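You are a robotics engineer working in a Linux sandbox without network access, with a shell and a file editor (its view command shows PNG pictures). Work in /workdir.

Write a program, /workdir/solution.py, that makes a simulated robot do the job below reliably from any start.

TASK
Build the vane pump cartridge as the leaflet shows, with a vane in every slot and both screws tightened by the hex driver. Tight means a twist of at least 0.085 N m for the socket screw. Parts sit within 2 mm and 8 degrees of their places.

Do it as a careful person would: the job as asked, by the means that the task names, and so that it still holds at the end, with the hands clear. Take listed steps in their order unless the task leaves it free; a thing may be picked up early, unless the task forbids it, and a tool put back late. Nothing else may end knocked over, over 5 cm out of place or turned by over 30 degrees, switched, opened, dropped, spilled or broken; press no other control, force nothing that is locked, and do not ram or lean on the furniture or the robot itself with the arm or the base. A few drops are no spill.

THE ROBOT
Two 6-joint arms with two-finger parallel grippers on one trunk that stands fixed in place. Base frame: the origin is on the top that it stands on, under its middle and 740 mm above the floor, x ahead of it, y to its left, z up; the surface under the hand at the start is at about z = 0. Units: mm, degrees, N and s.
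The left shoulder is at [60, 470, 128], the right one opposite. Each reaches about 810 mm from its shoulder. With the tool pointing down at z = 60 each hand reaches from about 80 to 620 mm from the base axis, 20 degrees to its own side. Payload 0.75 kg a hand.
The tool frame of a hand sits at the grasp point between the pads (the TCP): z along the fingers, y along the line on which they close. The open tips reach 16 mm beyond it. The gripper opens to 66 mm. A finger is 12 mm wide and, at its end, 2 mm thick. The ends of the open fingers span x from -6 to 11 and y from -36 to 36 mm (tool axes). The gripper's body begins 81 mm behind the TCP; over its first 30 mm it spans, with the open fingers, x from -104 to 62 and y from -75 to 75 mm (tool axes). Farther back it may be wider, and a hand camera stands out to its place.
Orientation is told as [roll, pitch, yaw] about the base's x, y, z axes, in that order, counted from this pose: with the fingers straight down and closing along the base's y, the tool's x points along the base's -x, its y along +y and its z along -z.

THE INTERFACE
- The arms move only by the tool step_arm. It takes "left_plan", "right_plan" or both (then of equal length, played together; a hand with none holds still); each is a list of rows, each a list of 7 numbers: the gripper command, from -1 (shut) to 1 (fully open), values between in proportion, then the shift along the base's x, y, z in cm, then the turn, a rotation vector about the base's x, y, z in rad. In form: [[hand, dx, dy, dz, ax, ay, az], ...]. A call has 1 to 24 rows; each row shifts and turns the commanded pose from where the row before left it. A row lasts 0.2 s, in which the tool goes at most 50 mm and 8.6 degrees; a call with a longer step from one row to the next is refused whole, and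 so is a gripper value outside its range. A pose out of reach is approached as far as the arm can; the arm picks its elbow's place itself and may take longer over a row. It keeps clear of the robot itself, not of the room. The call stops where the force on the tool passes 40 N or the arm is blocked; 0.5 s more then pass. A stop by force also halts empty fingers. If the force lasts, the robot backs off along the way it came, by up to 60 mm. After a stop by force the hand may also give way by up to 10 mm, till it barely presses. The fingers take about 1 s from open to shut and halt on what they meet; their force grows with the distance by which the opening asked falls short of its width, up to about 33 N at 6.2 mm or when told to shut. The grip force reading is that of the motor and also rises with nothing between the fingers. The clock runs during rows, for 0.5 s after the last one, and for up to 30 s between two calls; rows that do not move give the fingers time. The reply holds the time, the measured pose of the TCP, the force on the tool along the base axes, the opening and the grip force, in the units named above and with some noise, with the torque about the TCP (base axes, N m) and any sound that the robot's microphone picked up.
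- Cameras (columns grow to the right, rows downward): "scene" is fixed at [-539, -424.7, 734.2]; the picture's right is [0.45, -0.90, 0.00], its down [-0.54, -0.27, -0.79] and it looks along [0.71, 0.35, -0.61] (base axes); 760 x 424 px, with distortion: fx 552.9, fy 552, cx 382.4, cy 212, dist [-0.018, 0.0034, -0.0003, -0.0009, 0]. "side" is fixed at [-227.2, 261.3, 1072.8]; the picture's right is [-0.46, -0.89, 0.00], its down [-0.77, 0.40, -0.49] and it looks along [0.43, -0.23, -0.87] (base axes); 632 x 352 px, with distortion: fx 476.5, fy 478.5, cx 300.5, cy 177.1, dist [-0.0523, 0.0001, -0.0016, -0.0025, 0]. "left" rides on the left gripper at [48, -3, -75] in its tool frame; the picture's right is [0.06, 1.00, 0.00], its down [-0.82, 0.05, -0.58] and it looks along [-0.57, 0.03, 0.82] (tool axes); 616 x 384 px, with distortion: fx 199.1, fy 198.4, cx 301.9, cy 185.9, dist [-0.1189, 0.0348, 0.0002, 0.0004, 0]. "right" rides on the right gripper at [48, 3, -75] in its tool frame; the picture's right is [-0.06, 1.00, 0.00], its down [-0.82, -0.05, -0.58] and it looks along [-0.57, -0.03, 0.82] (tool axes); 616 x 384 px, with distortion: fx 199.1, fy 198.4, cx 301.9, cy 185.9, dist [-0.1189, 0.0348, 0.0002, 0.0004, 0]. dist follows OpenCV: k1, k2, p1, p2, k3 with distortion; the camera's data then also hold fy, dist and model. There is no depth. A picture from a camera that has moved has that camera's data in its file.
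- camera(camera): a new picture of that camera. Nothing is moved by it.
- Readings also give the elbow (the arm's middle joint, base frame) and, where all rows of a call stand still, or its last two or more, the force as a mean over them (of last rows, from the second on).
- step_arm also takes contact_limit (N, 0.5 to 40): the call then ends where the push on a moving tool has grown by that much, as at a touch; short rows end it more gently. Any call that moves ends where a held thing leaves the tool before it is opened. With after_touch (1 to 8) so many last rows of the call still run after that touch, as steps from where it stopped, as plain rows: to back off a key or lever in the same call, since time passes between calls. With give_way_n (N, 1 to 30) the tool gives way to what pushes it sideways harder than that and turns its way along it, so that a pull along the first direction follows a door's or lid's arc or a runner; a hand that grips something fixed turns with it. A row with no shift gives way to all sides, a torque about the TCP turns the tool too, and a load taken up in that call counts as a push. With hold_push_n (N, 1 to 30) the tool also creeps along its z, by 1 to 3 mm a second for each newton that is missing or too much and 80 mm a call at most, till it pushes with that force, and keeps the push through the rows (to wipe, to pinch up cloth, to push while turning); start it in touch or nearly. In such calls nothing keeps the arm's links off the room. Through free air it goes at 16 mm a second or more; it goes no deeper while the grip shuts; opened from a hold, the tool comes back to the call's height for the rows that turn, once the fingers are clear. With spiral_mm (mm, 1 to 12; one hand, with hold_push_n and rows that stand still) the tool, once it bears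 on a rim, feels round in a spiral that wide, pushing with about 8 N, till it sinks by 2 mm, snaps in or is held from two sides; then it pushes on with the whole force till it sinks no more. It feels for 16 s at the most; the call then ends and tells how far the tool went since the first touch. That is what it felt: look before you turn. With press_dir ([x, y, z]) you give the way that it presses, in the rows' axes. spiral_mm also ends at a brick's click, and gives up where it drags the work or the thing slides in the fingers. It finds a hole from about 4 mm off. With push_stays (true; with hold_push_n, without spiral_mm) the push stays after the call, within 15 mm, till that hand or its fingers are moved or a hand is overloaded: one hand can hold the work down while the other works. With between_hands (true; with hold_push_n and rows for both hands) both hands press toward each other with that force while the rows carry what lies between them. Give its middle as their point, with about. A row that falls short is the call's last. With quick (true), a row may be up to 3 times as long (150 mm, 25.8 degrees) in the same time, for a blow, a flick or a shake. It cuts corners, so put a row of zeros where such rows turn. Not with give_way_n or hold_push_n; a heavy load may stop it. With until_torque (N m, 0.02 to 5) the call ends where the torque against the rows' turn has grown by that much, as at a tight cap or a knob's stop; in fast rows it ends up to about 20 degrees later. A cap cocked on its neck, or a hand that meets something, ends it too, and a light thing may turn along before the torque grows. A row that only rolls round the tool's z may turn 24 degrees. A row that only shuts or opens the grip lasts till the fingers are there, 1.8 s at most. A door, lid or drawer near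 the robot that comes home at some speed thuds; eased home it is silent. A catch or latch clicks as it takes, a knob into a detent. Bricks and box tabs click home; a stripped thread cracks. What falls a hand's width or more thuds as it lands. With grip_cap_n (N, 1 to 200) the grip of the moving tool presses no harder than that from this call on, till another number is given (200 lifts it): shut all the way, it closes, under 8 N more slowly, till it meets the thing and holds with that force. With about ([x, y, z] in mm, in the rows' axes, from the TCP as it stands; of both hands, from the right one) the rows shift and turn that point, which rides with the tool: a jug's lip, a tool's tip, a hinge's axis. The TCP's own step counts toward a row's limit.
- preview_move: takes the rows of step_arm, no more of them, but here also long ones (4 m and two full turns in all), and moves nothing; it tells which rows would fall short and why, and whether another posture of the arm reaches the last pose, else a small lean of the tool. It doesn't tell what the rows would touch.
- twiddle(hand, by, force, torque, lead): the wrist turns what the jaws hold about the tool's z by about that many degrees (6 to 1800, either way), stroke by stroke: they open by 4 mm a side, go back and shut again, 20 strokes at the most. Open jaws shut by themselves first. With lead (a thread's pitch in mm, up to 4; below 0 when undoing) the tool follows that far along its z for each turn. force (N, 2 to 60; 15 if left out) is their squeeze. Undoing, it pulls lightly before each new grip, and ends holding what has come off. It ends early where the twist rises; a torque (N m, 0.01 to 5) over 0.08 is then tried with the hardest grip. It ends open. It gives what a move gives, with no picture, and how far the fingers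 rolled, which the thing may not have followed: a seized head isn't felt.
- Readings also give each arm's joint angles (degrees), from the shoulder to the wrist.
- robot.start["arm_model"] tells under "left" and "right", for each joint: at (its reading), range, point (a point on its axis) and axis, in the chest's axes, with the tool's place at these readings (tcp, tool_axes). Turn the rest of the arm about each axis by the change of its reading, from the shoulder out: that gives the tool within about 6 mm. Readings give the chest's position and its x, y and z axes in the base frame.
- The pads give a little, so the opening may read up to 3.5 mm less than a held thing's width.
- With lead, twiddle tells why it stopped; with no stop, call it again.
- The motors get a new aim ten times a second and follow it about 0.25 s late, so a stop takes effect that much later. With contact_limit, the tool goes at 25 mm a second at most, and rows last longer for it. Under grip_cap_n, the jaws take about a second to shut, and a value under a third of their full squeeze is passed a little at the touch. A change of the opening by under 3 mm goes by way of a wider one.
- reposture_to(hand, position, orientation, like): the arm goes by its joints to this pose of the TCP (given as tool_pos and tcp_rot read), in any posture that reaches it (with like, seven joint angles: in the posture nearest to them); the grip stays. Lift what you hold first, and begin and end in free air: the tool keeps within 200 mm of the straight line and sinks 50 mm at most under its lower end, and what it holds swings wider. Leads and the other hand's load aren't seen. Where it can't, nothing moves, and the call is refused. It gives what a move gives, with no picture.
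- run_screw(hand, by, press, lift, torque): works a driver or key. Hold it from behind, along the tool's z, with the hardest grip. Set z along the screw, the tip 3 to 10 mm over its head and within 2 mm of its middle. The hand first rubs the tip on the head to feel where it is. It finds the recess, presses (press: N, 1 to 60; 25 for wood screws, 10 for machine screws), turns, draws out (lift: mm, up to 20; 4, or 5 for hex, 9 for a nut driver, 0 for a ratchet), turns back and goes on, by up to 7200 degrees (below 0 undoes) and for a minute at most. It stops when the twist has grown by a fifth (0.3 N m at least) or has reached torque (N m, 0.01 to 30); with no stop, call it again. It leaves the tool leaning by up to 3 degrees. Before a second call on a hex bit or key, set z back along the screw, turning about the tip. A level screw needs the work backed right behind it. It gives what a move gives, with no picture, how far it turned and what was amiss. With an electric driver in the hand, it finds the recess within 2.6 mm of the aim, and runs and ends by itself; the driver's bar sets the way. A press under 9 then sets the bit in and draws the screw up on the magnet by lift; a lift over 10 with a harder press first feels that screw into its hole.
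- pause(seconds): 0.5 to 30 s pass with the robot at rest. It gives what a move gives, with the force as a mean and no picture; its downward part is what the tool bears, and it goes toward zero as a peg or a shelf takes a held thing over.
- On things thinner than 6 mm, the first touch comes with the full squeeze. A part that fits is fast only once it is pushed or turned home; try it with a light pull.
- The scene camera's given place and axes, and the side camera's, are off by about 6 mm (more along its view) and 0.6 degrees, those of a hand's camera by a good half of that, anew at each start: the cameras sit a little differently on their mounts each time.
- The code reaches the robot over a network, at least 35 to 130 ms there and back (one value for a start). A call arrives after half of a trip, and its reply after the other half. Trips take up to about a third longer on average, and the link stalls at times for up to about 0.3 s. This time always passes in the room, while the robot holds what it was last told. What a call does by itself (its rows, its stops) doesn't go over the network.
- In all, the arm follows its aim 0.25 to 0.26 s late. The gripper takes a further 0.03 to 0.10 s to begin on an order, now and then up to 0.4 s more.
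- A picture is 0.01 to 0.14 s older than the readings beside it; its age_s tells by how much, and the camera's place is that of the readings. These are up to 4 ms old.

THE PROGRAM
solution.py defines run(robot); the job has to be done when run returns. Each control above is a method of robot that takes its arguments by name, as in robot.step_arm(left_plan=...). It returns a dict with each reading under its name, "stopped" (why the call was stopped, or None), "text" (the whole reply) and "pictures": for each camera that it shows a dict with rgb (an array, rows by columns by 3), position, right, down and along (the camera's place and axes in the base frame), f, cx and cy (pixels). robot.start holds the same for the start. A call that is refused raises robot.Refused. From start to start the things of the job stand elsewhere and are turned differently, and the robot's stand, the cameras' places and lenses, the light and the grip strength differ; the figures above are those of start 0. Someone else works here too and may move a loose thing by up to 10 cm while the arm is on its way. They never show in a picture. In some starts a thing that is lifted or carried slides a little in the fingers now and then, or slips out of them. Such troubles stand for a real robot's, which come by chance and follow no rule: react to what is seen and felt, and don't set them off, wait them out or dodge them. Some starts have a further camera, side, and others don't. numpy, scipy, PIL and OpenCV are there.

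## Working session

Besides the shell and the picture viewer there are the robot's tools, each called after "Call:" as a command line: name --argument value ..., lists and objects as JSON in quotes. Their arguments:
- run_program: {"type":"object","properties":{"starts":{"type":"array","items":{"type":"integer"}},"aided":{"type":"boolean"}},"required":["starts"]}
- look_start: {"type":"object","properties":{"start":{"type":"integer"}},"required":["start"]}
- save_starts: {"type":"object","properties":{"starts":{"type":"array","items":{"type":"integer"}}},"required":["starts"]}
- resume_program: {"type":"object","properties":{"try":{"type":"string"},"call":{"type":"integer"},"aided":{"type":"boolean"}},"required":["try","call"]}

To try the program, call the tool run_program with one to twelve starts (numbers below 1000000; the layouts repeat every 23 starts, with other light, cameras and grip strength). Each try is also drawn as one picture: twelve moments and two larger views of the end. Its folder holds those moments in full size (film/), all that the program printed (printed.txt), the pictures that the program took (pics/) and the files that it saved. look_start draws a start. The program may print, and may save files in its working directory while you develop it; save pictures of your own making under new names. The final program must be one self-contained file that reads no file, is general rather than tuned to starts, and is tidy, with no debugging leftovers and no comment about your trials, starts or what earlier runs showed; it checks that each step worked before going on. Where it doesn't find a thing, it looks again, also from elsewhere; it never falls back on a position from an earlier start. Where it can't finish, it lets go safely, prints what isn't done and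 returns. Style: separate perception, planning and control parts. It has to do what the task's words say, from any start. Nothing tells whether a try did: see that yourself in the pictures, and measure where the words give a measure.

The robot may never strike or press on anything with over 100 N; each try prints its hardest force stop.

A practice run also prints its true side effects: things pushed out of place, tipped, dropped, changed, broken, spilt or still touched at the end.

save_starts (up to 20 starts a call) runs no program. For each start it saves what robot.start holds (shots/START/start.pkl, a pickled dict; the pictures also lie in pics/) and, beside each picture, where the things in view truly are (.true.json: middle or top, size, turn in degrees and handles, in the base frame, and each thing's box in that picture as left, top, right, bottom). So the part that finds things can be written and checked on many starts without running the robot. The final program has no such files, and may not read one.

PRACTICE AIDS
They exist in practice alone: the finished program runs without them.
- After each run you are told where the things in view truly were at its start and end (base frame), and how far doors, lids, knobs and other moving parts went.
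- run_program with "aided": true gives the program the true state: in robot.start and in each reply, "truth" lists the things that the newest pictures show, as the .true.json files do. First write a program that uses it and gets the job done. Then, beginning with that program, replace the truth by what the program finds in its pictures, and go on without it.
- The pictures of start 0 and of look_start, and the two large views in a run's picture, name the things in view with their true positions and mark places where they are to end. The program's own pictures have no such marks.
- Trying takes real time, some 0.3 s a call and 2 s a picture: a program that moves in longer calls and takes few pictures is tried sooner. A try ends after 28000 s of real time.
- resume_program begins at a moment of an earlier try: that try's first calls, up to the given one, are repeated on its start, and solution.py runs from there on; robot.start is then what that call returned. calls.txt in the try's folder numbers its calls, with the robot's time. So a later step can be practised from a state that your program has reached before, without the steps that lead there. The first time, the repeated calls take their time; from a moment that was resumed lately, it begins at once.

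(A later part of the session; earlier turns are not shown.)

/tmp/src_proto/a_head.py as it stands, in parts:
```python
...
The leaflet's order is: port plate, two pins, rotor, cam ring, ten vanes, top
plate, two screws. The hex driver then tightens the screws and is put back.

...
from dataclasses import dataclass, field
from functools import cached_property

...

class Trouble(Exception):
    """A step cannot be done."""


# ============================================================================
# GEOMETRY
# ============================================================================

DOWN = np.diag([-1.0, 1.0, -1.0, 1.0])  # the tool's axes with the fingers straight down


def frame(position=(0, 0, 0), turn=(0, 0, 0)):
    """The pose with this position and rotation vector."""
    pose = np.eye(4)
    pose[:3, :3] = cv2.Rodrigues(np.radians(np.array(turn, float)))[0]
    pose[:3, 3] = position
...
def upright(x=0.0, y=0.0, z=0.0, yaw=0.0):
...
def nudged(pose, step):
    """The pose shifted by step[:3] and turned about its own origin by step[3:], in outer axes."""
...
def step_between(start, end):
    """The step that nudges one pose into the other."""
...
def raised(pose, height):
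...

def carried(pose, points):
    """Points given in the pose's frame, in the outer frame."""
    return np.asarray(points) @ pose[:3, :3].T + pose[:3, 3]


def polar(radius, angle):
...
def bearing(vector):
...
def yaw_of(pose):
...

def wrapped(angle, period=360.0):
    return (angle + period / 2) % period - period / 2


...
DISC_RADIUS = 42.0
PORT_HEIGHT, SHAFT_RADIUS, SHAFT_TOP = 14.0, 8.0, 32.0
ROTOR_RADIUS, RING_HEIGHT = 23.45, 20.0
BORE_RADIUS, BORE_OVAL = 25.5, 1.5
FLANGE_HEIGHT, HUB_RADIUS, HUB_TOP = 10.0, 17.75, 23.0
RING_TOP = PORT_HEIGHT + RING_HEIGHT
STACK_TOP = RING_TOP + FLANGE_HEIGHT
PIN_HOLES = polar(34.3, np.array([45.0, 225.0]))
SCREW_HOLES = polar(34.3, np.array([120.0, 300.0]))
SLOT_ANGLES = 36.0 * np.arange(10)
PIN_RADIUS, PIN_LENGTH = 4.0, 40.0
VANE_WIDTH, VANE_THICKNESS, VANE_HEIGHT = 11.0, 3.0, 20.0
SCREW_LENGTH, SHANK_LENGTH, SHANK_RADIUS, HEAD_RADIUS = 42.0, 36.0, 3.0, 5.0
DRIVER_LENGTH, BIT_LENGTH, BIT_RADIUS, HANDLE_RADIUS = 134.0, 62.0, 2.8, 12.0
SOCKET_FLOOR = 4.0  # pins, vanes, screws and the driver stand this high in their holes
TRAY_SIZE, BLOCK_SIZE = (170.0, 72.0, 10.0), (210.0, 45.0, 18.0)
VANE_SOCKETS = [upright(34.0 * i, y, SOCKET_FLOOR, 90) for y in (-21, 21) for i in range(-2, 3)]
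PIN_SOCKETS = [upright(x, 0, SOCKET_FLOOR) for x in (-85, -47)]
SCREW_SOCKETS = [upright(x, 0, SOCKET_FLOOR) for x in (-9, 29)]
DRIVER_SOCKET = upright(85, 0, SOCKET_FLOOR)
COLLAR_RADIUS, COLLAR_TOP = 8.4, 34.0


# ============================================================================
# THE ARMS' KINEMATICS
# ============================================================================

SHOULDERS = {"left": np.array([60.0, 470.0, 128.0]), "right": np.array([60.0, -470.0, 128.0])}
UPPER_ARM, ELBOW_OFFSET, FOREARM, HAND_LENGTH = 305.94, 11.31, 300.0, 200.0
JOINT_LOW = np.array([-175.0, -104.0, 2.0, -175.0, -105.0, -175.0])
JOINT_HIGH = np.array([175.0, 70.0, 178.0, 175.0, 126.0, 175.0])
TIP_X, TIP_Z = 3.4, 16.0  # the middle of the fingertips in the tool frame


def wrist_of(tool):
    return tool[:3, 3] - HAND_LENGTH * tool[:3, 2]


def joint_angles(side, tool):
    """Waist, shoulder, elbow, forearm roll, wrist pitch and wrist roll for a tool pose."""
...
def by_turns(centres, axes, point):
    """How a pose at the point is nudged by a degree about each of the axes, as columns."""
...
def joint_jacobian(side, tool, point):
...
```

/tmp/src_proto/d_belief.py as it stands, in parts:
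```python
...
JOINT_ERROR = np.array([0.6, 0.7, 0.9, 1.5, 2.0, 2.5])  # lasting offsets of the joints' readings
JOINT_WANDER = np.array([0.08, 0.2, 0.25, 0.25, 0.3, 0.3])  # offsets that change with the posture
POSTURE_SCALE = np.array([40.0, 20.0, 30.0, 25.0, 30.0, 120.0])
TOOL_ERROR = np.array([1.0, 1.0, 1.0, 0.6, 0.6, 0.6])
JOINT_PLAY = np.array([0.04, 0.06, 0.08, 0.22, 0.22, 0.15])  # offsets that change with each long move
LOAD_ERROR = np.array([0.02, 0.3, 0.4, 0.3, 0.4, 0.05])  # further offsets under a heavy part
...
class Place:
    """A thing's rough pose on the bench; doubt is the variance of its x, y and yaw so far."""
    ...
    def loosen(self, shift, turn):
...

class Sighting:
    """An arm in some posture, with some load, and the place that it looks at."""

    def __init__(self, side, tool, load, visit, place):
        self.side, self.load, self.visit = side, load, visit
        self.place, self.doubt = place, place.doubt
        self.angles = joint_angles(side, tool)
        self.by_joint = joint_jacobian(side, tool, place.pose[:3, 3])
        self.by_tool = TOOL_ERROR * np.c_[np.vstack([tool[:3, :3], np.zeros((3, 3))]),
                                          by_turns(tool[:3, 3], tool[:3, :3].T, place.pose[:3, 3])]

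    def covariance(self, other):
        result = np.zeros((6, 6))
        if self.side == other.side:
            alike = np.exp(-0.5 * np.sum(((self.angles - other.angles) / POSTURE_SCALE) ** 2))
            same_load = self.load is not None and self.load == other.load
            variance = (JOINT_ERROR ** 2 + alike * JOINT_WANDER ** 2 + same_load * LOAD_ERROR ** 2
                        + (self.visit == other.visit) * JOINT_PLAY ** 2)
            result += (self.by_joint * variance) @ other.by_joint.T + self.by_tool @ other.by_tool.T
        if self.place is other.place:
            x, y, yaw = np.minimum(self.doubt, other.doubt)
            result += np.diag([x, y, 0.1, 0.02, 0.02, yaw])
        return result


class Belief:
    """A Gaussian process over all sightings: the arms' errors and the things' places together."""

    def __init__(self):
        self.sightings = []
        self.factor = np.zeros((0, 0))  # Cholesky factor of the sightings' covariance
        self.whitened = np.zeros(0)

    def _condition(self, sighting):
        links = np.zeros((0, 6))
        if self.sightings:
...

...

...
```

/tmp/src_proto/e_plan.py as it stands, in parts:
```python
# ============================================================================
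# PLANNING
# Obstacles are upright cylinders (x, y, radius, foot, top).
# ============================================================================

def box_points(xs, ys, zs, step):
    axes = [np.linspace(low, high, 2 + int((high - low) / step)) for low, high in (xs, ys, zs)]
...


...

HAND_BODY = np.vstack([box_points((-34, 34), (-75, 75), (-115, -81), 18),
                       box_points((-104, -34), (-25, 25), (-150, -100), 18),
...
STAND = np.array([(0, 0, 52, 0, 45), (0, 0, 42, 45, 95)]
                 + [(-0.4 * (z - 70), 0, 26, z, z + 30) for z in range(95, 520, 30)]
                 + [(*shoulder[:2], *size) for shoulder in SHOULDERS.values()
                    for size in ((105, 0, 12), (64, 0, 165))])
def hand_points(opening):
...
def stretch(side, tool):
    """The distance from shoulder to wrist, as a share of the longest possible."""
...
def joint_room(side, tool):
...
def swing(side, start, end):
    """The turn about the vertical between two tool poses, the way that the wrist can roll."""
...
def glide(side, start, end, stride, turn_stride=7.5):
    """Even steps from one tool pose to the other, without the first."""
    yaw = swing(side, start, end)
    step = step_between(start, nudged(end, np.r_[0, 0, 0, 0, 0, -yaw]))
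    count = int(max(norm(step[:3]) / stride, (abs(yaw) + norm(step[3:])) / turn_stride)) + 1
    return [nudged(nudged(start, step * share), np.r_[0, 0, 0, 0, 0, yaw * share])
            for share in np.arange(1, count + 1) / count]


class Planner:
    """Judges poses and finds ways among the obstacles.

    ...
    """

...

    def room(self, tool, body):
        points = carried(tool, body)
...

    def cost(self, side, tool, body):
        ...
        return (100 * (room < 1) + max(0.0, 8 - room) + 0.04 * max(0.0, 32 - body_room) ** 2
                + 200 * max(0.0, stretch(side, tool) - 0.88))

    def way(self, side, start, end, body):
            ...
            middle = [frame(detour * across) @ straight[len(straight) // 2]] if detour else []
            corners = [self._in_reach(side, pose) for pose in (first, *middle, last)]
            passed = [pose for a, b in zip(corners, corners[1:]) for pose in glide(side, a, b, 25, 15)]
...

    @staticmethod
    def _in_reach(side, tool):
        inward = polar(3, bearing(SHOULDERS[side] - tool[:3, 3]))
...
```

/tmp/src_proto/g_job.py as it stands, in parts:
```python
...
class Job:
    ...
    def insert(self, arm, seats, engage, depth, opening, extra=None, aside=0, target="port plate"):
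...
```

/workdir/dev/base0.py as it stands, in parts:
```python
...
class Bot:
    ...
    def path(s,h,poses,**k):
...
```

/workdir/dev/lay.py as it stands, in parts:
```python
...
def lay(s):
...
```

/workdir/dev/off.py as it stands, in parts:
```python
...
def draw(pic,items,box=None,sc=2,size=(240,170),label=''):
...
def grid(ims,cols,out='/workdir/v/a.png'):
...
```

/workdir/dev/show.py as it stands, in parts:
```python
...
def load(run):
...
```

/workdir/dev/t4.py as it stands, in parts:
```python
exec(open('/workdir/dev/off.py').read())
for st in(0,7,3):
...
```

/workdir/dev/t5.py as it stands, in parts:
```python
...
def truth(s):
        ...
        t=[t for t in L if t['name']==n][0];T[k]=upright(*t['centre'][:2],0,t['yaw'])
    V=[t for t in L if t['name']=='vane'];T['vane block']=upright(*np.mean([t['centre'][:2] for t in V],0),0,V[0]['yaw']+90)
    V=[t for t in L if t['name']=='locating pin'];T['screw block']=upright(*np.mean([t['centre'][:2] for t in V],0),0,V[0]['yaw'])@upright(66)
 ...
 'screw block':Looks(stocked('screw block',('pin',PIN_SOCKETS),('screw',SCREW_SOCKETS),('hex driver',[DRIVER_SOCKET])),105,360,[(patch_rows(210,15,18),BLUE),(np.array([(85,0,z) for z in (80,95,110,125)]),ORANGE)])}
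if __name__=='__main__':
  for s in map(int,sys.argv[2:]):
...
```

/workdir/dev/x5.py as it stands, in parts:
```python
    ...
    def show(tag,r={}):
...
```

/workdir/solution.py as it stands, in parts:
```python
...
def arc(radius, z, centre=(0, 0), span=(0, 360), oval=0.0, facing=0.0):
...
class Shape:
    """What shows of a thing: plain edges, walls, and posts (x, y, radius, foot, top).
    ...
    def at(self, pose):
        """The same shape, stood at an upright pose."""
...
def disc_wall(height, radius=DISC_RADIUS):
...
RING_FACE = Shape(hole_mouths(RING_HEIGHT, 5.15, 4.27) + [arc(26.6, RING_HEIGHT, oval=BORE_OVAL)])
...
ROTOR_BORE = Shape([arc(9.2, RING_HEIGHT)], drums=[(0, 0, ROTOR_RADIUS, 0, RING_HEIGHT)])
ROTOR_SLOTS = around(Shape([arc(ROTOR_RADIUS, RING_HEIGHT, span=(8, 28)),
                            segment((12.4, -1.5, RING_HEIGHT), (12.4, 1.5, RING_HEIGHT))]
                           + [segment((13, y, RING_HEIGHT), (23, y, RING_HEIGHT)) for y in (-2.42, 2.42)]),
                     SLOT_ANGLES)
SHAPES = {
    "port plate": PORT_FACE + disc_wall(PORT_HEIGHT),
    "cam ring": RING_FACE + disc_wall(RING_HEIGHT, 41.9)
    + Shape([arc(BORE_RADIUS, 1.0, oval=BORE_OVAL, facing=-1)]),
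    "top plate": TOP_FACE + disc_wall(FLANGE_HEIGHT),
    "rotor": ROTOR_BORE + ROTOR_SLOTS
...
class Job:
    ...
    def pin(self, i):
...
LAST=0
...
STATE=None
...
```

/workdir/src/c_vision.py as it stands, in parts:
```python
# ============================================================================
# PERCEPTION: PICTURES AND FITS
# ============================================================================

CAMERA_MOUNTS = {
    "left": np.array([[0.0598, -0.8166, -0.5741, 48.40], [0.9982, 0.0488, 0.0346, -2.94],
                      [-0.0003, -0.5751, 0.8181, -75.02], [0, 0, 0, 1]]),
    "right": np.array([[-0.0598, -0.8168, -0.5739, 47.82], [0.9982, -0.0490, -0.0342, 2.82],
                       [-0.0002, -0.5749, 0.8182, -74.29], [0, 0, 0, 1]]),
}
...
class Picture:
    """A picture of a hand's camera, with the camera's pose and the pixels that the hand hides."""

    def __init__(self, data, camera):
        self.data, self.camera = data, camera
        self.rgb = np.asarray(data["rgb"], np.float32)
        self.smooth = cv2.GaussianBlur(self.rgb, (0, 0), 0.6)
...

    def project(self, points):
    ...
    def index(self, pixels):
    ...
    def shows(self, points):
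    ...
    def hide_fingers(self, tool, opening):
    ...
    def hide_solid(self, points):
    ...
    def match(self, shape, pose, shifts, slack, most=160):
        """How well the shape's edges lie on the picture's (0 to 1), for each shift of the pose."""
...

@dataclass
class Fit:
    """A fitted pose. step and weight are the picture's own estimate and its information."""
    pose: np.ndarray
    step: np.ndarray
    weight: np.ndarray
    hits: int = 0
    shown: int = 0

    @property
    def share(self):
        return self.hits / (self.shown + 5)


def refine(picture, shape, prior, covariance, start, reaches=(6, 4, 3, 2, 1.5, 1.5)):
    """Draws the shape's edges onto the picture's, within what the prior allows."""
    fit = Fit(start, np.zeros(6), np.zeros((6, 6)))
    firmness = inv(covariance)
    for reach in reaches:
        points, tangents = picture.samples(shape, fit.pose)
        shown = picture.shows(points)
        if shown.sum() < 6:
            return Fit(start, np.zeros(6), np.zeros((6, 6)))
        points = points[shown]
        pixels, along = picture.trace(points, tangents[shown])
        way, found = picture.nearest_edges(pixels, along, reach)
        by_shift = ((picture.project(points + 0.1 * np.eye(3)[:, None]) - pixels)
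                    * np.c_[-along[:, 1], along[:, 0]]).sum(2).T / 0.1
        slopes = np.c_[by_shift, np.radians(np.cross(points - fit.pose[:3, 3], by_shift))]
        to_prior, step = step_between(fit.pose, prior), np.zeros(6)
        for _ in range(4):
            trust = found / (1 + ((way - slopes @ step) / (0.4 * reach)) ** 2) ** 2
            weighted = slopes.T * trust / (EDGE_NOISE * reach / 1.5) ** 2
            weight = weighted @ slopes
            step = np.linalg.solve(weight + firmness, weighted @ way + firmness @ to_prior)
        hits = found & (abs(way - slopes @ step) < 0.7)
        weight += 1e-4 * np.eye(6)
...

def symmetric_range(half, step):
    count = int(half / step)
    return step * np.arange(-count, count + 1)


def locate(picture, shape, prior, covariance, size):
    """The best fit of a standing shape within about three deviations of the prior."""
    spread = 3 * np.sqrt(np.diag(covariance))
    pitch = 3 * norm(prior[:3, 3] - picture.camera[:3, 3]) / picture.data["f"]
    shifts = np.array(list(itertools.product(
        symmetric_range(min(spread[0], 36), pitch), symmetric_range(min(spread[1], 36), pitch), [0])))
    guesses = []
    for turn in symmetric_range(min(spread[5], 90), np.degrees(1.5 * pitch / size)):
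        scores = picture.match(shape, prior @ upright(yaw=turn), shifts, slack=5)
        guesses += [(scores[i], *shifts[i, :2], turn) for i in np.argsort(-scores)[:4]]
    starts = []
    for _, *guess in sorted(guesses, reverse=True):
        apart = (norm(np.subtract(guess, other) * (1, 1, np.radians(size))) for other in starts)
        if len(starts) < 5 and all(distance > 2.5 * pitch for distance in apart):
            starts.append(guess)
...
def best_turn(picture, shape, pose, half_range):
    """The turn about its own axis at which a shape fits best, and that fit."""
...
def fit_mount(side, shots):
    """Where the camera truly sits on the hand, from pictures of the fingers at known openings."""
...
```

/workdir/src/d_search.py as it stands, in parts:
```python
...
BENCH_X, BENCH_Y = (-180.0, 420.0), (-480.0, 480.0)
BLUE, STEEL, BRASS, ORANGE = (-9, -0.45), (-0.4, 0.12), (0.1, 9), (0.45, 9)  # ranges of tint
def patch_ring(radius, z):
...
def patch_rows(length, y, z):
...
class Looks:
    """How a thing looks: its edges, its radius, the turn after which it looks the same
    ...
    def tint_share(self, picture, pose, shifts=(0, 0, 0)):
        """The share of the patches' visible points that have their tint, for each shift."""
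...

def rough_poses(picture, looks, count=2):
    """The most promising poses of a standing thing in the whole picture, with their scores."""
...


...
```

View /workdir/start0/pics/000_scene.png

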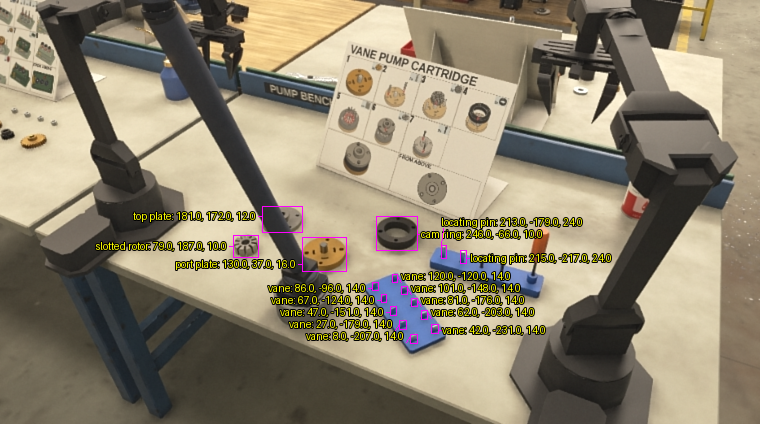

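```bash
cd /workdir && ls runs/013_start0 runs/013_start0/pics | head -50; ls runs/013_start0/pics | wc -l; du -sh runs/013_start0/*; cat > /tmp/a.py <<'E'
exec(open('/workdir/dev/show.py').read().split("if __name__")[0])
LOG,N=load('013')
print(len(LOG),len(N))
for e in LOG[:12]:
    print(e[0],e[1],{k:(v if k in('stopped','t') else '') for k,v in e[3].items() if not k.startswith(('left','right'))},list(e[3].get('pictures',{})))
print(LOG[0][3]['text'][:900])
print([(t['name'],t['centre'],t['yaw'],t['tilt']) for t in LOG[-2][3]['truth']])
E
python3 /tmp/a.py
```

```text
runs/013_start0:
calls.txt
film
film.png
log.pkl
pics
printed.txt
solution.py
state09.bin
state10.bin
state11.bin
state12.bin
state13.bin
state14.bin
state15.bin
state16.bin
state17.bin
state18.bin

runs/013_start0/pics:
211_right.json
211_right.png
214_right.json
214_right.png
222_right.json
222_right.png
227_right.json
227_right.png
232_right.json
232_right.png
235_right.json
235_right.png
242_right.json
242_right.png
249_right.json
249_right.png
253_right.json
253_right.png
257_right.json
257_right.png
267_right.json
267_right.png
277_right.json
277_right.png
282_right.json
282_right.png
285_right.json
285_right.png
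295_right.json
295_right.png
84
12K	runs/013_start0/calls.txt
3.3M	runs/013_start0/film
1.4M	runs/013_start0/film.png
31M	runs/013_start0/log.pkl
15M	runs/013_start0/pics
12K	runs/013_start0/printed.txt
160K	runs/013_start0/solution.py
104K	runs/013_start0/state09.bin
124K	runs/013_start0/state10.bin
152K	runs/013_start0/state11.bin
180K	runs/013_start0/state12.bin
208K	runs/013_start0/state13.bin
244K	runs/013_start0/state14.bin
280K	runs/013_start0/state15.bin
312K	runs/013_start0/state16.bin
356K	runs/013_start0/state17.bin
396K	runs/013_start0/state18.bin
239 41
178 step_arm {'stopped': None, 'text': '', 't': 276.7, 'chest position': '', 'chest axes': '', 'truth': '', 'pictures': ''} []
179 step_arm {'stopped': None, 'text': '', 't': 278.3, 'chest position': '', 'chest axes': '', 'truth': '', 'pictures': ''} []
180 camera {'stopped': None, 'text': '', 'taken': '', 'truth': '', 'pictures': ''} ['right']
181 step_arm {'stopped': None, 'text': '', 't': 280.2, 'chest position': '', 'chest axes': '', 'truth': '', 'pictures': ''} []
182 step_arm {'stopped': None, 'text': '', 't': 281.8, 'chest position': '', 'chest axes': '', 'truth': '', 'pictures': ''} []
183 step_arm {'stopped': None, 'text': '', 't': 282.8, 'chest position': '', 'chest axes': '', 'truth': '', 'pictures': ''} []
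184 step_arm {'stopped': None, 'text': '', 't': 284.4, 'chest position': '', 'chest axes': '', 'truth': '', 'pictures': ''} []
185 step_arm {'stopped': None, 'text': '', 't': 288.1, 'chest position': '', 'chest axes': '', 'truth': '', 'pictures': ''} []
186 step_arm {'stopped': None, 'text': '', 't': 289.7, 'chest position': '', 'chest axes': '', 'truth': '', 'pictures': ''} []
187 camera {'stopped': None, 'text': '', 'taken': '', 'truth': '', 'pictures': ''} ['right']
188 step_arm {'stopped': None, 'text': '', 't': 291.6, 'chest position': '', 'chest axes': '', 'truth': '', 'pictures': ''} []
189 step_arm {'stopped': None, 'text': '', 't': 293.2, 'chest position': '', 'chest axes': '', 'truth': '', 'pictures': ''} []
t: 276.7
left_tool_pos: [250.9, 437.9, 219.5]
left_tcp_rot: [0.0, 0.1, 0.0]
left_contact_force: [-0.5, 0.2, -0.2]
left_ft_torque: [-0.02, 0.01, 0.0]
left_grip_width: 65.8
left_grip_force: 0.0
left_joint angles: [9.5, -31.5, 0.0, 120.7, 0.0, 91.0, 9.5]
left_elbow: [-44.8, 487.8, 414.9]
right_tool_pos: [30.6, -186.5, 52.2]
right_tcp_rot: [-1.3, -0.4, -38.0]
right_contact_force: [0.2, 2.1, 5.4]
right_ft_torque: [-0.25, -0.04, 0.04]
right_grip_width: 49.5
right_grip_force: 0.0
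right_joint angles: [95.5, -2.2, 0.0, 128.7, 0.8, 54.7, 133.0]
right_elbow: [55.1, -422.0, 430.1]
right joints allow a turn about the tool's z of: [40.0, -300.0]
chest position: [-0.0, 0.1, 128.2]
chest axes: [[1.0, 0.0, 0.0], [0.0, 1.0, 0.0], [0.0, 0.0, 1.0]]
[('port plate', [130.0, 37.0, 16.0], -100.0, 0), ('cam ring', [130.0, 37.0, 24.0], 80.0, 0), ('slotted rotor', [130.0, 37.0, 24.0], 8.0, 0), ('top plate', [130.0, 37.0, 46.0], -100.0, 0), ('vane', [126.0, 17.0, 24.0], 81.0, 0), ('vane', [138.0, 21.0, 24.0], -64.0, 0), ('vane', [146.0, 29.0, 24.0], -28.0, 0), ('vane', [148.0, 40.0, 24.0], 8.0, 0), ('vane', [143.0, 51.0, 24.0], 45.0, 0), ('vane', [133.0, 56.0, 24.0], 80.0, 0), ('vane', [121.0, 54.0, 24.0], -64.0, 0), ('vane', [114.0, 46.0, 24.0], -28.0, 0), ('vane', [112.0, 35.0, 24.0], -172.0, 0), ('vane', [117.0, 24.0, 24.0], -133.0, 0), ('locating pin', [149.0, 9.0, 24.0], -140.0, 1), ('locating pin', [110.0, 65.0, 24.0], 63.0, 0)]
```

```bash
cd /workdir && sed -n 1,75p runs/012_start0/printed.txt | cut -c1-150; python3 - <<'E'
import sys;sys.path.insert(0,'/workdir/dev')
from lay import lay
for s in range(23):
    print(s,[(t['name'][:7],t['centre'][:2],t['size'][0],t['yaw']) for t in lay(s) if t['name'] in('penetrating oil can','oil can','lid','leaflet')])
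E
```

```text
== step 0 calibrate [] call 0 t 0.0
left [-1.18 -2.41 -6.22  0.01  0.23 -0.09]
right [ 3.08  0.16 -0.63  0.04  0.08 -0.21]
== step 1 pin [0] call 6 t 8.5
PICK pin
 choose screw block [2, 1, 1, 0, 0, 1, 1, 2, 2, 2, 3, 1002]
  travel [-2.45 -0.26 -1.4  -0.29 -0.12  0.2 ]
  look screw block 285 304 [-5.85  0.27  0.47  0.11  1.23 -2.54] [10.33 11.58  5.4   2.26  1.73  4.15]
  gripped 6.6 33.2 moved [ 0.2  0.4 -0.9  0.2 -0.1 -0.1] held [ 0.6   0.07 -0.83 -0.12  0.06 -0.1 ]
  lifted 6.6 [ 0.7  1.9 31.9]
INSERT pin
 choose port plate [2, 2, 2, 3, 3, 4, 4, 4, 5, 8, 7, 5, 5, 1005, 1003, 2, 1, 1]
  travel [-0.36 -1.7  -2.41 -1.09 -0.62  0.2 ]
  look port plate 234 238 [ 2.45  0.14  0.29  0.18  0.27 -1.43] [6.23 5.17 3.39 0.94 0.83 3.6 ]
  above [ 0.19  0.18  0.72 -0.08  0.12 -0.04] [0.1, 3.1, 4.1]
   down 6 [ 0.29  0.88 -4.48 -0.08  0.12 -0.04] [-0.2, 0.8, 6.5] 6.6
   down 12 [  0.19   0.58 -11.38  -0.14   0.2   -0.14] [-0.7, 1.2, 4.0] 6.6
   down 13.6 [  0.39   0.68 -12.58  -0.08   0.12  -0.14] [0.3, 1.9, 8.4] 6.6
  look port plate 258 277 [-0.04 -0.22 -0.08 -0.12  0.16  0.14] [1.55 1.58 0.56 0.33 0.34 2.01]
== step 2 pin [1] call 31 t 46.5
PICK pin
 choose screw block [16, 1, 1, 1, 1, 1, 2, 2, 3, 3, 3, 1002]
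  travel [-1.88 -3.29 -2.32 -0.97 -0.32 -0.24]
  look screw block 123 128 [-0.27 -0.59 -0.16  0.19  0.21  0.32] [1.98 1.97 0.92 0.45 0.41 0.78]
  gripped 6.6 33.6 moved [-0.2  -0.3  -0.7  -0.1  -0.17 -0.  ] held [-0.15  0.86 -0.88 -0.06 -0.1  -0.37]
  lifted 6.6 [-0.1  0.  32.4]
INSERT pin
 choose port plate [9, 9, 10, 12, 12, 10, 9, 9, 8, 9, 9, 15, 23, 27, 15, 1006, 9, 8]
  travel [ 2.19 -2.97 -2.28 -0.46  0.76 -0.05]
  look port plate 210 237 [-1.08 -0.25  0.46 -0.16 -0.   -0.1 ] [3.18 3.49 2.64 0.85 0.78 0.86]
  above [-0.29  0.09 -0.48  0.12 -0.1   0.  ] [0.4, 2.8, 4.8]
   down 6 [ 0.01 -0.01 -5.78  0.03 -0.14  0.  ] [-0.1, 2.5, 5.3] 6.6
   down 12 [  0.11  -0.01 -11.78  -0.02  -0.05   0.  ] [1.0, 1.8, 4.7] 6.6
  look port plate 256 289 [ 0.37 -0.05 -0.28 -0.09  0.01  0.11] [1.55 1.57 0.55 0.34 0.34 2.01]
== step 3 rotor [] call 53 t 80.2
PICK rotor
 choose rotor [1, 1, 1002, 3, 3, 2, 1, 1, 1, 1]
  travel [-0.09  4.56  0.5   0.71 -0.68 -0.2 ]
  look rotor 182 199 [-4.59 -4.93 -0.6  -1.31  2.26  0.95] [ 6.89 11.77  5.39  2.44  1.38  4.18]
  gripped 45.8 33.1 moved [ 0.1   0.1  -0.2  -0.06  0.13 -0.2 ] held [-0.17 -0.4   0.82  0.04 -0.11 -0.11]
  lifted 45.8 [ 0.4 -1.6 17.2]
INSERT rotor
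 choose port plate [10, 3, 2, 0, 112, 10, 1002, 5, 11, 126]
  travel [-1.86  3.    4.35  1.21 -0.57 -0.28]
  held 157 178 [ 0.88  0.25 -0.96 -0.08 -0.2   0.14]
  look port plate 195 208 [ 0.37  2.1   2.83  0.51 -0.98  0.68] [5.24 5.68 4.11 1.07 0.74 2.47]
  held 160 177 [-0.04  0.03  0.04 -0.1  -0.14 -0.03]
  look port plate 121 130 [-0.07 -0.43  0.77  0.18  0.02 -0.27] [0.86 1.23 0.67 0.34 0.33 0.73]
  above [ 0.58  0.11 -0.25 -0.02  0.04  0.05] [0.4, -0.9, 2.2]
   down 6 [ 0.48 -0.29 -5.75 -0.02  0.04  0.05] [0.0, -1.6, 2.5] 45.8
   down 12 [  0.48   0.11 -12.25  -0.02   0.04   0.05] [0.5, -2.1, 4.1] 45.8
   down 20.8 [  0.58  -0.19 -21.75  -0.02   0.04   0.05] [-0.2, -1.7, 3.0] 45.8
  held 150 177 [ 0.05  0.09  0.09 -0.21  0.22 -0.06]
  look port plate 205 237 [ 1.45 -0.27  2.59 -0.42  0.05  0.13] [2.05 3.05 2.06 0.54 0.38 2.02]
  spin -0.1 133 160
== step 4 ring [] call 80 t 123.6
PICK cam ring
 choose cam ring [3, 2, 2, 14]
  travel [ 1.9   0.19 -1.76 -1.11  1.01 -0.02]
  look cam ring 172 269 [ 0.13  0.41 -0.45 -0.45  0.27 -0.46] [4.11 4.26 2.01 0.63 0.54 3.21]
  gripped 15.6 33.1 moved [-0.4  -1.6  -2.3  -0.45  0.29  0.11] held [ 0.53 -2.37 -2.88  0.27  0.09  0.19]
  lifted 15.4 [-0.3 -1.6 11. ]
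INSERT cam ring
 choose port plate [9, 8]
  travel [ 1.24 -4.56  0.22 -1.78 -0.33  0.02]
  held 146 187 [-2.36 -0.43 -0.5   0.81  0.45  4.25]
  look port plate 80 90 [-1.5  -0.93  0.61 -0.26 -0.29  0.61] [2.74 4.09 3.7  0.76 0.51 1.06]
  spin -0.6 67 96
  held 153 187 [-0.02  0.02  0.01 -0.04 -0.09 -0.03]
  look port plate 58 71 [ 0.25 -0.39  0.09  0.06  0.   -0.46] [0.82 1.19 0.68 0.31 0.32 0.77]
  spin -0.4 25 37
  above [ 0.1  -0.42 -0.49 -0.03 -0.14  0.03] [-0.1, 1.3, 1.0]
   down 6 [ 0.4  -0.12 -6.69 -0.03 -0.14 -0.07] [0.2, 1.7, 0.2] 15.4
   down 15.3 [  0.1   -0.52 -15.89  -0.03  -0.14  -0.07] [1.2, 2.2, 0.4] 15.4
  held 157 186 [-0.01  0.    0.02  0.01  0.01  0.01]
0 []
1 []
2 []
3 []
4 []
5 []
6 []
7 []
8 []
9 []
10 []
11 []
12 []
13 []
14 []
15 []
16 []
17 []
18 []
19 []
20 []
21 [('lid', [550.0, -500.0], 66.0, -85.0), ('penetra', [550.0, -500.0], 66.0, -85.0), ('leaflet', [454.0, -50.0], 420.0, -83.0), ('oil can', [550.0, 820.0], 186.0, -95.0)]
22 []
```

```bash
cd /workdir && grep -E "held|above|back" runs/020_start0/printed.txt | cut -c1-135 | head -64
```

```text
  gripped 22.0 33.2 moved [-0.1  -0.1  -0.2   0.02  0.1   0.  ] held [-0.06  0.04 -0.6  -0.19  0.   -0.09]
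  held 48 54 tip [-0.49  0.28 98.24] grip [0.36 0.06] 0.69 c103
   above2 [-0.2 -0.3  3.1] r -108.3 lag -0.0 3.9 0.02 22.0 [(16, -99), (34, -64)] 
   back [ 1.   0.4 -1.4] r 159.4 lag -0.3 11.0 -0.03 22.0 [(16, -99), (33, 65)] 
  held 48 54 tip [-0.39 -0.6  97.96] grip [0.42 0.1 ] 0.66 c96
   above3 [-0.   0.5  3.6] r -108.3 lag -0.1 4.9 -0.02 22.0 [(16, -99), (33, 65)] 
   back [-0.2  0.5 -1.8] r 159.3 lag -0.2 6.2 -0.03 22.0 [(16, -100), (33, -179)] 
  held 47 54 tip [-0.28 -0.6  97.64] grip [0.37 0.06] 0.70 c83
   above2 [0.1 0.4 0.6] r -108.0 lag -0.1 12.9 0.04 22.0 [(16, -100), (33, -179)] 
   back [-1.3 -0.5 -2.1] r 159.3 lag -0.2 6.8 -0.05 22.0 [(16, -100), (32, -49)] 
  held 48 54 tip [ 1.57  0.51 97.64] grip [0.25 0.05] 0.67 c106
   above2 [0.  0.2 0.5] r -107.7 lag 0.1 5.9 0.01 22.0 [(16, -100), (32, -50)] 
   back [-0.3  1.7 -3.2] r 159.7 lag -0.1 7.1 -0.04 22.0 [(16, -100), (31, 64)] 
  held 48 54 tip [ 0.62  0.09 97.55] grip [0.31 0.12] 0.66 c91
   above3 [-0.3  1.1  1. ] r -108.0 lag -0.2 4.3 -0.01 22.0 [(16, -100), (31, 64)] 
   back [-0.3  0.6 -3.6] r 159.4 lag 0.0 2.8 -0.01 22.0 [(16, -100), (31, -169)] 
  held 44 54 tip [ 0.5   0.09 97.52] grip [0.39 0.11] 0.67 c108
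   above3 [-1.   0.1  1.1] r -108.4 lag 0.2 4.1 0.0 22.0 [(16, -100), (31, -170)] 
   back [-0.7  0.3 -4.6] r 159.4 lag -0.5 12.8 -0.03 22.0 [(16, -100), (30, -60)] 
  held 49 54 tip [ 0.65  0.26 97.29] grip [0.36 0.07] 0.71 c114
   above6 [ 0.3 -0.1 -1.7] r -108.0 lag 0.2 7.2 0.03 22.0 [(16, -100), (30, -60)] 
   back [ 0.7 -0.4 -4.5] r -10.6 lag 0.1 7.9 -0.02 22.0 [(16, -100), (30, -132)] 
  held 45 54 tip [-0.3   0.69 97.15] grip [0.43 0.14] 0.67 c101
   above2 [ 0.4 -0.1  0. ] r -107.9 lag -0.1 3.7 0.0 22.0 [(16, -100), (30, -132)] 
   back [ 0.9  1.5 -3.2] r -10.3 lag -0.3 12.6 -0.01 22.0 [(16, -100), (30, 132)] 
  held 52 54 tip [ 1.49  1.2  96.93] grip [0.37 0.04] 0.71 c106
   above3 [-0.3  0.3 -0.6] r -107.5 lag -0.1 4.1 -0.01 22.0 [(16, -100), (30, 132)] 
   back [-0.  -0.4 -5. ] r -10.1 lag -0.1 8.8 -0.01 22.0 [(16, -100), (29, 48)] 
  held 49 54 tip [ 0.64  0.94 96.96] grip [0.38 0.12] 0.67 c127
   above1 [ 0.1 -0.3 -1.8] r -107.9 lag 0.0 3.2 -0.03 22.0 [(16, -100), (29, 48)] 
   back [-0.4 -0.9 -4.7] r -10.3 lag -0.2 -2.0 0.02 22.0 [(16, -100), (29, -2)] 
  held 48 54 tip [ 0.05  0.86 96.96] grip [0.19 0.16] 0.68 c121
   above2 [-0.2  0.3 -0. ] r -107.6 lag -0.2 3.5 -0.01 22.0 [(16, -100), (29, -2)] 
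   back [ 0.3  0.7 -5.5] r -9.9 lag -0.5 12.1 -0.04 22.0 [(16, -100), (29, -59)] 
  held 48 54 tip [-1.69  0.61 96.79] grip [0.21 0.12] 0.69 c96
   above1 [-0.1 -0.2 -2.2] r -107.9 lag 0.3 4.3 0.06 22.0 [(16, -100), (29, -59)] 
   back [-0.3  0.3 -5.8] r -46.3 lag -0.3 8.5 -0.02 22.0 [(16, -100), (29, -82)] 
  held 46 54 tip [-0.93  0.77 96.75] grip [0.26 0.11] 0.62 c112
   above-1 [-0.5  0.6  1.2] r -107.7 lag 0.3 4.7 0.0 22.0 [(16, -100), (29, -82)] 
   back [ 0.2  1.3 -5.8] r -86.8 lag -0.5 12.0 -0.09 22.0 [(16, -102), (29, -100)] 
  held 47 54 tip [-1.55  0.43 96.48] grip [0.09 0.11] 0.68 c89
   above1 [ 0.2  0.2 -1.6] r -105.8 lag 0.2 4.3 -0.02 22.0 [(16, -102), (29, -100)] 
   back [ 4.8  4.5 -5.9] r -10.3 lag -0.4 8.4 -0.05 22.2 [(16, -168), (29, -174)] 
  held 51 54 tip [-4.02 -0.77 96.04] grip [0.17 0.01] 0.67 c51
   above-1 [ 0.6 -0.7 -1.2] r -99.2 lag -0.1 11.4 0.03 22.2 [(16, -170), (29, -176)] 
   back [ 3.5  4.1 -6.4] r -1.7 lag -0.2 4.2 0.0 22.2 [(16, -170), (29, -176)] 
  held 51 54 tip [-5.84  0.   95.84] grip [0.1  0.03] 0.70 c50
   above2 [-0.   0.3  0.1] r -92.4 lag 0.2 3.3 0.04 22.0 [(16, -170), (29, -176)] 
   back [-0.1 -5.1 -9.5] r 175.0 lag -2.0 -1.1 0.04 22.0 [(16, -170), (29, -176)] 
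Traceback (most recent call last):
```

```bash
cd /workdir && cp -r src /workdir/dev/src_proto && python3 - <<'E'
import re
p='src/a_head.py';s=open(p).read()
s=s.replace('''class Trouble(Exception):
    """A step cannot be done."""
''','''class Trouble(Exception):
    """The job cannot be finished."""


class Setback(Exception):
    """An attempt at a step failed; the step can be tried again."""


class Lost(Setback):
    """The named thing is not where it was."""


class Dropped(Setback):
    """The thing in the hand has left the fingers."""
''')
s=s.replace('''def wrapped(angle, period=360.0):''','''def flattened(pose):
    """The pose standing upright on the bench."""
    return upright(*pose[:2, 3], 0, yaw_of(pose))


def wrapped(angle, period=360.0):''')
s=s.replace('''def carried(pose, points):''','''def turned(pose, yaw):
    return nudged(pose, np.r_[0, 0, 0, 0, 0, yaw])


def carried(pose, points):''')
s=s.replace('''

# ============================================================================
# THE PARTS (each''','''

def symmetric_range(half, step):
    count = int(half / step)
    return step * np.arange(-count, count + 1)


def box_points(xs, ys, zs, step):
    axes = [np.linspace(low, high, 2 + int((high - low) / step)) for low, high in (xs, ys, zs)]
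    points = np.array(list(itertools.product(*axes)))
    return points[((points == points[0]) | (points == points[-1])).any(1)]


def cylinder_points(radius, foot, top):
    return np.vstack([np.c_[polar(radius, np.arange(0, 360, 20)), np.full(18, z)] for z in (foot, top)])


# ============================================================================
# THE PARTS (each''')
s=s.replace('''COLLAR_RADIUS, COLLAR_TOP = 8.4, 34.0
''','''COLLAR_RADIUS, COLLAR_TOP = 8.4, 34.0

BODIES = {  # convex pieces that hold each part
    "port plate": [cylinder_points(DISC_RADIUS + 0.7, 0, PORT_HEIGHT)],
    "pin": [cylinder_points(PIN_RADIUS, 0, PIN_LENGTH)],
    "rotor": [cylinder_points(ROTOR_RADIUS + 0.5, 0, RING_HEIGHT)],
    "cam ring": [cylinder_points(DISC_RADIUS + 0.7, 0, RING_HEIGHT)],
    "vane": [box_points((-VANE_WIDTH / 2, VANE_WIDTH / 2), (-VANE_THICKNESS / 2, VANE_THICKNESS / 2),
                        (0, VANE_HEIGHT), 30)],
    "top plate": [cylinder_points(DISC_RADIUS + 0.7, 0, FLANGE_HEIGHT),
                  cylinder_points(HUB_RADIUS, FLANGE_HEIGHT, HUB_TOP)],
    "screw": [cylinder_points(SHANK_RADIUS, 0, SHANK_LENGTH),
              cylinder_points(HEAD_RADIUS, SHANK_LENGTH, SCREW_LENGTH)],
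    "hex driver": [cylinder_points(BIT_RADIUS, 0, BIT_LENGTH),
                   cylinder_points(HANDLE_RADIUS, BIT_LENGTH + 4, DRIVER_LENGTH)],
}
''')
open(p,'w').write(s)
p='src/c_vision.py';s=open(p).read()
s=s.replace('''def symmetric_range(half, step):
    count = int(half / step)
    return step * np.arange(-count, count + 1)


''','')
s=s.replace('''    def __init__(self, data, camera):
        self.data, self.camera = data, camera
''','''    def __init__(self, data, camera, stance=None):
        self.data, self.camera, self.stance = data, camera, stance
''')
open(p,'w').write(s)
p='src/d_belief.py';s=open(p).read()
a=s.index('class Sighting');b=s.index('class Belief')
s=s[:a]+'''@dataclass
class Stance:
    """An arm at a pose, the heavy part that it holds, and the count of its long moves."""
    side: str
    tool: np.ndarray
    load: str
    visit: int


class Sighting:
    """A place as an arm in some stance reads it; with no stance, the place itself."""

    def __init__(self, stance, place):
        self.stance, self.place, self.doubt = stance, place, place.doubt
        if stance:
            tool, point = stance.tool, place.pose[:3, 3]
            self.angles = joint_angles(stance.side, tool)
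            self.by_joint = joint_jacobian(stance.side, tool, point)
            self.by_tool = TOOL_ERROR * np.c_[np.vstack([tool[:3, :3], np.zeros((3, 3))]),
                                              by_turns(tool[:3, 3], tool[:3, :3].T, point)]

    def covariance(self, other):
        result, mine, theirs = np.zeros((6, 6)), self.stance, other.stance
        if mine and theirs and mine.side == theirs.side:
            alike = np.exp(-0.5 * np.sum(((self.angles - other.angles) / POSTURE_SCALE) ** 2))
            same_load = mine.load is not None and mine.load == theirs.load
            variance = (JOINT_ERROR ** 2 + alike * JOINT_WANDER ** 2 + same_load * LOAD_ERROR ** 2
                        + (mine.visit == theirs.visit) * JOINT_PLAY ** 2)
            result += (self.by_joint * variance) @ other.by_joint.T + self.by_tool @ other.by_tool.T
        if self.place is other.place:
            x, y, yaw = np.minimum(self.doubt, other.doubt)
            result += np.diag([x, y, 0.1, 0.02, 0.02, yaw])
        return result


'''+s[b:]
open(p,'w').write(s)
p='src/d_search.py';s=open(p).read()
a=s.index('def rough_poses')
s=s[:a]+'''def rough_poses(picture, looks, taken, count=2):
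    """The most promising poses of a standing thing in a picture, away from the taken spots."""
    tile = 60.0
    shifts = np.array(list(itertools.product(*[symmetric_range(tile / 2, 4)] * 2, [0])))
    turns = np.arange(0, looks.period, 6 if looks.size > DISC_RADIUS else looks.period / 3)
    guesses = []
    for x, y in itertools.product(np.arange(*BENCH_X, tile) + tile / 2, np.arange(*BENCH_Y, tile) + tile / 2):
        if norm(picture.camera[:2, 3] - (x, y)) > max(1.15 * picture.camera[2, 3], 220):
            continue
        near = shifts[picture.shows(shifts + (x, y, 10))]
        for spot in taken:
            near = near[norm(near[:, :2] + (x, y) - spot, axis=1) > DISC_RADIUS]
        for turn in turns if len(near) else ():
            pose = upright(x, y, 0, turn)
            tints = looks.tint_share(picture, pose, near)
            likely = tints > 0.4
            if likely.any():
                scores = picture.match(looks.shape, pose, near[likely], slack=4, most=70) * (1 + tints[likely])
                guesses.append((scores.max(), frame(near[likely][scores.argmax()]) @ pose))
    chosen = []
    for score, pose in sorted(guesses, key=lambda guess: -guess[0]):
        if len(chosen) < count and all(norm((pose - other)[:2, 3]) > 30 for _, other in chosen):
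            chosen.append((score, pose))
    return chosen


def find_anywhere(pictures, looks, taken, count=6):
    """The best fit of a thing in the pictures, as (merit, picture, fit)."""
    rough = [(score, picture, pose) for picture in pictures
             for score, pose in rough_poses(picture, looks, taken)]
    covariance = np.diag([3, 3, 6, 2.5, 2.5, 3 if looks.size > DISC_RADIUS else looks.period / 6]) ** 2
    found = [(0.0, None, None)]
    for _, picture, pose in sorted(rough, key=lambda guess: -guess[0])[:count]:
        for turn in (0, 180) if looks.period > 180 else (0,):
            fit = locate(picture, looks.shape, turned(pose, turn), covariance, looks.size)
            found.append((looks.merit(picture, fit), picture, fit))
    return max(found, key=lambda candidate: candidate[0])


'''
open(p,'w').write(s)
p='src/e_plan.py';s=open(p).read()
a=s.index('def box_points');b=s.index('HAND_BODY =')
s=s[:a]+s[b:]
s=s.replace("nudged(end, np.r_[0, 0, 0, 0, 0, -yaw])","turned(end, -yaw)").replace("""nudged(nudged(start, step * share), np.r_[0, 0, 0, 0, 0, yaw * share])
            for share""","turned(nudged(start, step * share), yaw * share) for share")
open(p,'w').write(s)
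E
cat > src/d_w_held.py <<'E'
# ============================================================================
# PERCEPTION: THE THING IN THE HAND
# Its pose is given in the tool frame.
# ============================================================================

DISC_SIZES = {"port plate": DISC_RADIUS, "cam ring": DISC_RADIUS, "rotor": ROTOR_RADIUS, "top plate": DISC_RADIUS}
DRIVER_CAP = Shape([arc(8.7, DRIVER_LENGTH, span=(start, start + 360)) for start in (0, 6)])


def in_tool_axes(tool, spread):
    """The covariance of a pose that is unsure by the spread along and about the tool's axes."""
    axes = np.kron(np.eye(2), tool[:3, :3])
    return axes @ np.diag(spread) ** 2 @ axes.T


def held_disc(picture, name, pose):
    tool = picture.stance.tool
    fit = locate(picture, SHAPES[name], tool @ pose, np.diag([1.5, 1.5, 1.5, 1.5, 1.5, 2.5]) ** 2, DISC_SIZES[name])
    say('  held', name, fit.hits, fit.shown, step_between(pose, inv(tool) @ fit.pose))  # dev
    return inv(tool) @ fit.pose if fit.share > 0.55 else None


def rod_end(picture, line):
    """The pixel at which a thin rod ends, on a line of pixels that runs up along it."""
    def strip(pixels, across, along):
        return np.mean([cv2.remap(picture.smooth, np.float32(pixels + shift)[None], None, cv2.INTER_CUBIC)[0]
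                        for shift in itertools.product(across, along)], 0)

    def contrast(pixels, along):
        middle = strip(pixels, (-1, 0, 1), along)
        return np.minimum(*(norm(middle - strip(pixels, [side], along), axis=1) for side in (-5, 5)))

    ending = np.max([contrast(line + (aside, 0), (1.5, 2.5, 3.5, 4.5))
                     - 3 * contrast(line + (aside, 0), (-1.5, -2.5, -3.5)) for aside in (-1.5, 0, 1.5)], 0)
    end = line[ending.argmax()]
    shifts = symmetric_range(2.5, 0.1)[:, None] * (1, 0)
    flanks = [norm(strip(end + shifts, [side + 1.5], range(2, 10))
                   - strip(end + shifts, [side - 1.5], range(2, 10)), axis=1) for side in (-3.2, 3.2)]
    line = line + shifts[np.prod(flanks, 0).argmax()]
    edge = norm(strip(line, (-1, 0, 1), [0.75]) - strip(line, (-1, 0, 1), [-0.75]), axis=1)
    return line[(edge * (abs(line[:, 1] - end[1]) < 2)).argmax()]


def point_at(picture, pixel, z):
    """The point of the tool frame at this z that shows at the pixel."""
    point = np.array([0, 0, z], float)
    for _ in range(4):
        near = picture.project(carried(picture.stance.tool, point + np.array([(0, 0, 0), (1, 0, 0), (0, 1, 0)])))
        point[:2] += np.linalg.solve((near[1:] - near[0]).T, pixel - near[0])
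    return point


def rod_pose(pose, foot, toward):
    """A rod's pose moved to a new foot and leant toward a point, without spinning it."""
    lean = np.cross(pose[:3, 2], (toward - foot) / norm(toward - foot))
    return nudged(pose, np.r_[foot - pose[:3, 3], np.degrees(lean)])


def held_driver(picture, pose):
    """The bit's end gives the driver's lean, and the handle's cap how far it has slid."""
    tool, length, rim = picture.stance.tool, pose[2, 3], np.array([BIT_RADIUS - 0.2, 0, 0])
    line = symmetric_range(9, 0.1)[:, None] * (1, 0, 0) + rim + (0, 0, length)
    end = rod_end(picture, picture.project(carried(tool, line)))
    poses = [tool @ rod_pose(pose, point_at(picture, end, length + slide) - rim, np.array([0, 0, TIP_Z / 2]))
             for slide in symmetric_range(14, 0.5)]
    start = max(poses, key=lambda guess: picture.match(DRIVER_CAP, guess, (0, 0, 0), slack=5)[0])
    fit = refine(picture, DRIVER_CAP, start, in_tool_axes(tool, [0.02, 0.02, 2, 0.5, 0.2, 0.1]), start, (4, 3, 2, 1.5))
    fitted = inv(tool) @ fit.pose
    tip = point_at(picture, end, fitted[2, 3]) - rim
    say('  held driver', fit.hits, fit.shown, tip)  # dev
    return rod_pose(pose, tip, carried(fitted, (0, 0, DRIVER_LENGTH))) if fit.share > 0.6 else None


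def hide_held(picture, name, pose):
    pose, before = picture.stance.tool @ pose, picture.free.copy()
    for piece in BODIES[name]:
        picture.hide_solid(carried(pose, piece))
    if name == "cam ring":
        for z in (0, RING_HEIGHT):
            bore = picture.project(carried(pose, arc(BORE_RADIUS - 1.5, z, oval=BORE_OVAL)[:, :3]))
            before &= cv2.fillPoly(np.zeros_like(before), [np.int32(bore + 0.5)], 1)
        picture.free |= before


E
cat > src/d_x_bench.py <<'E'
# ============================================================================
# PERCEPTION: THE STATE OF THE BENCH
# ============================================================================

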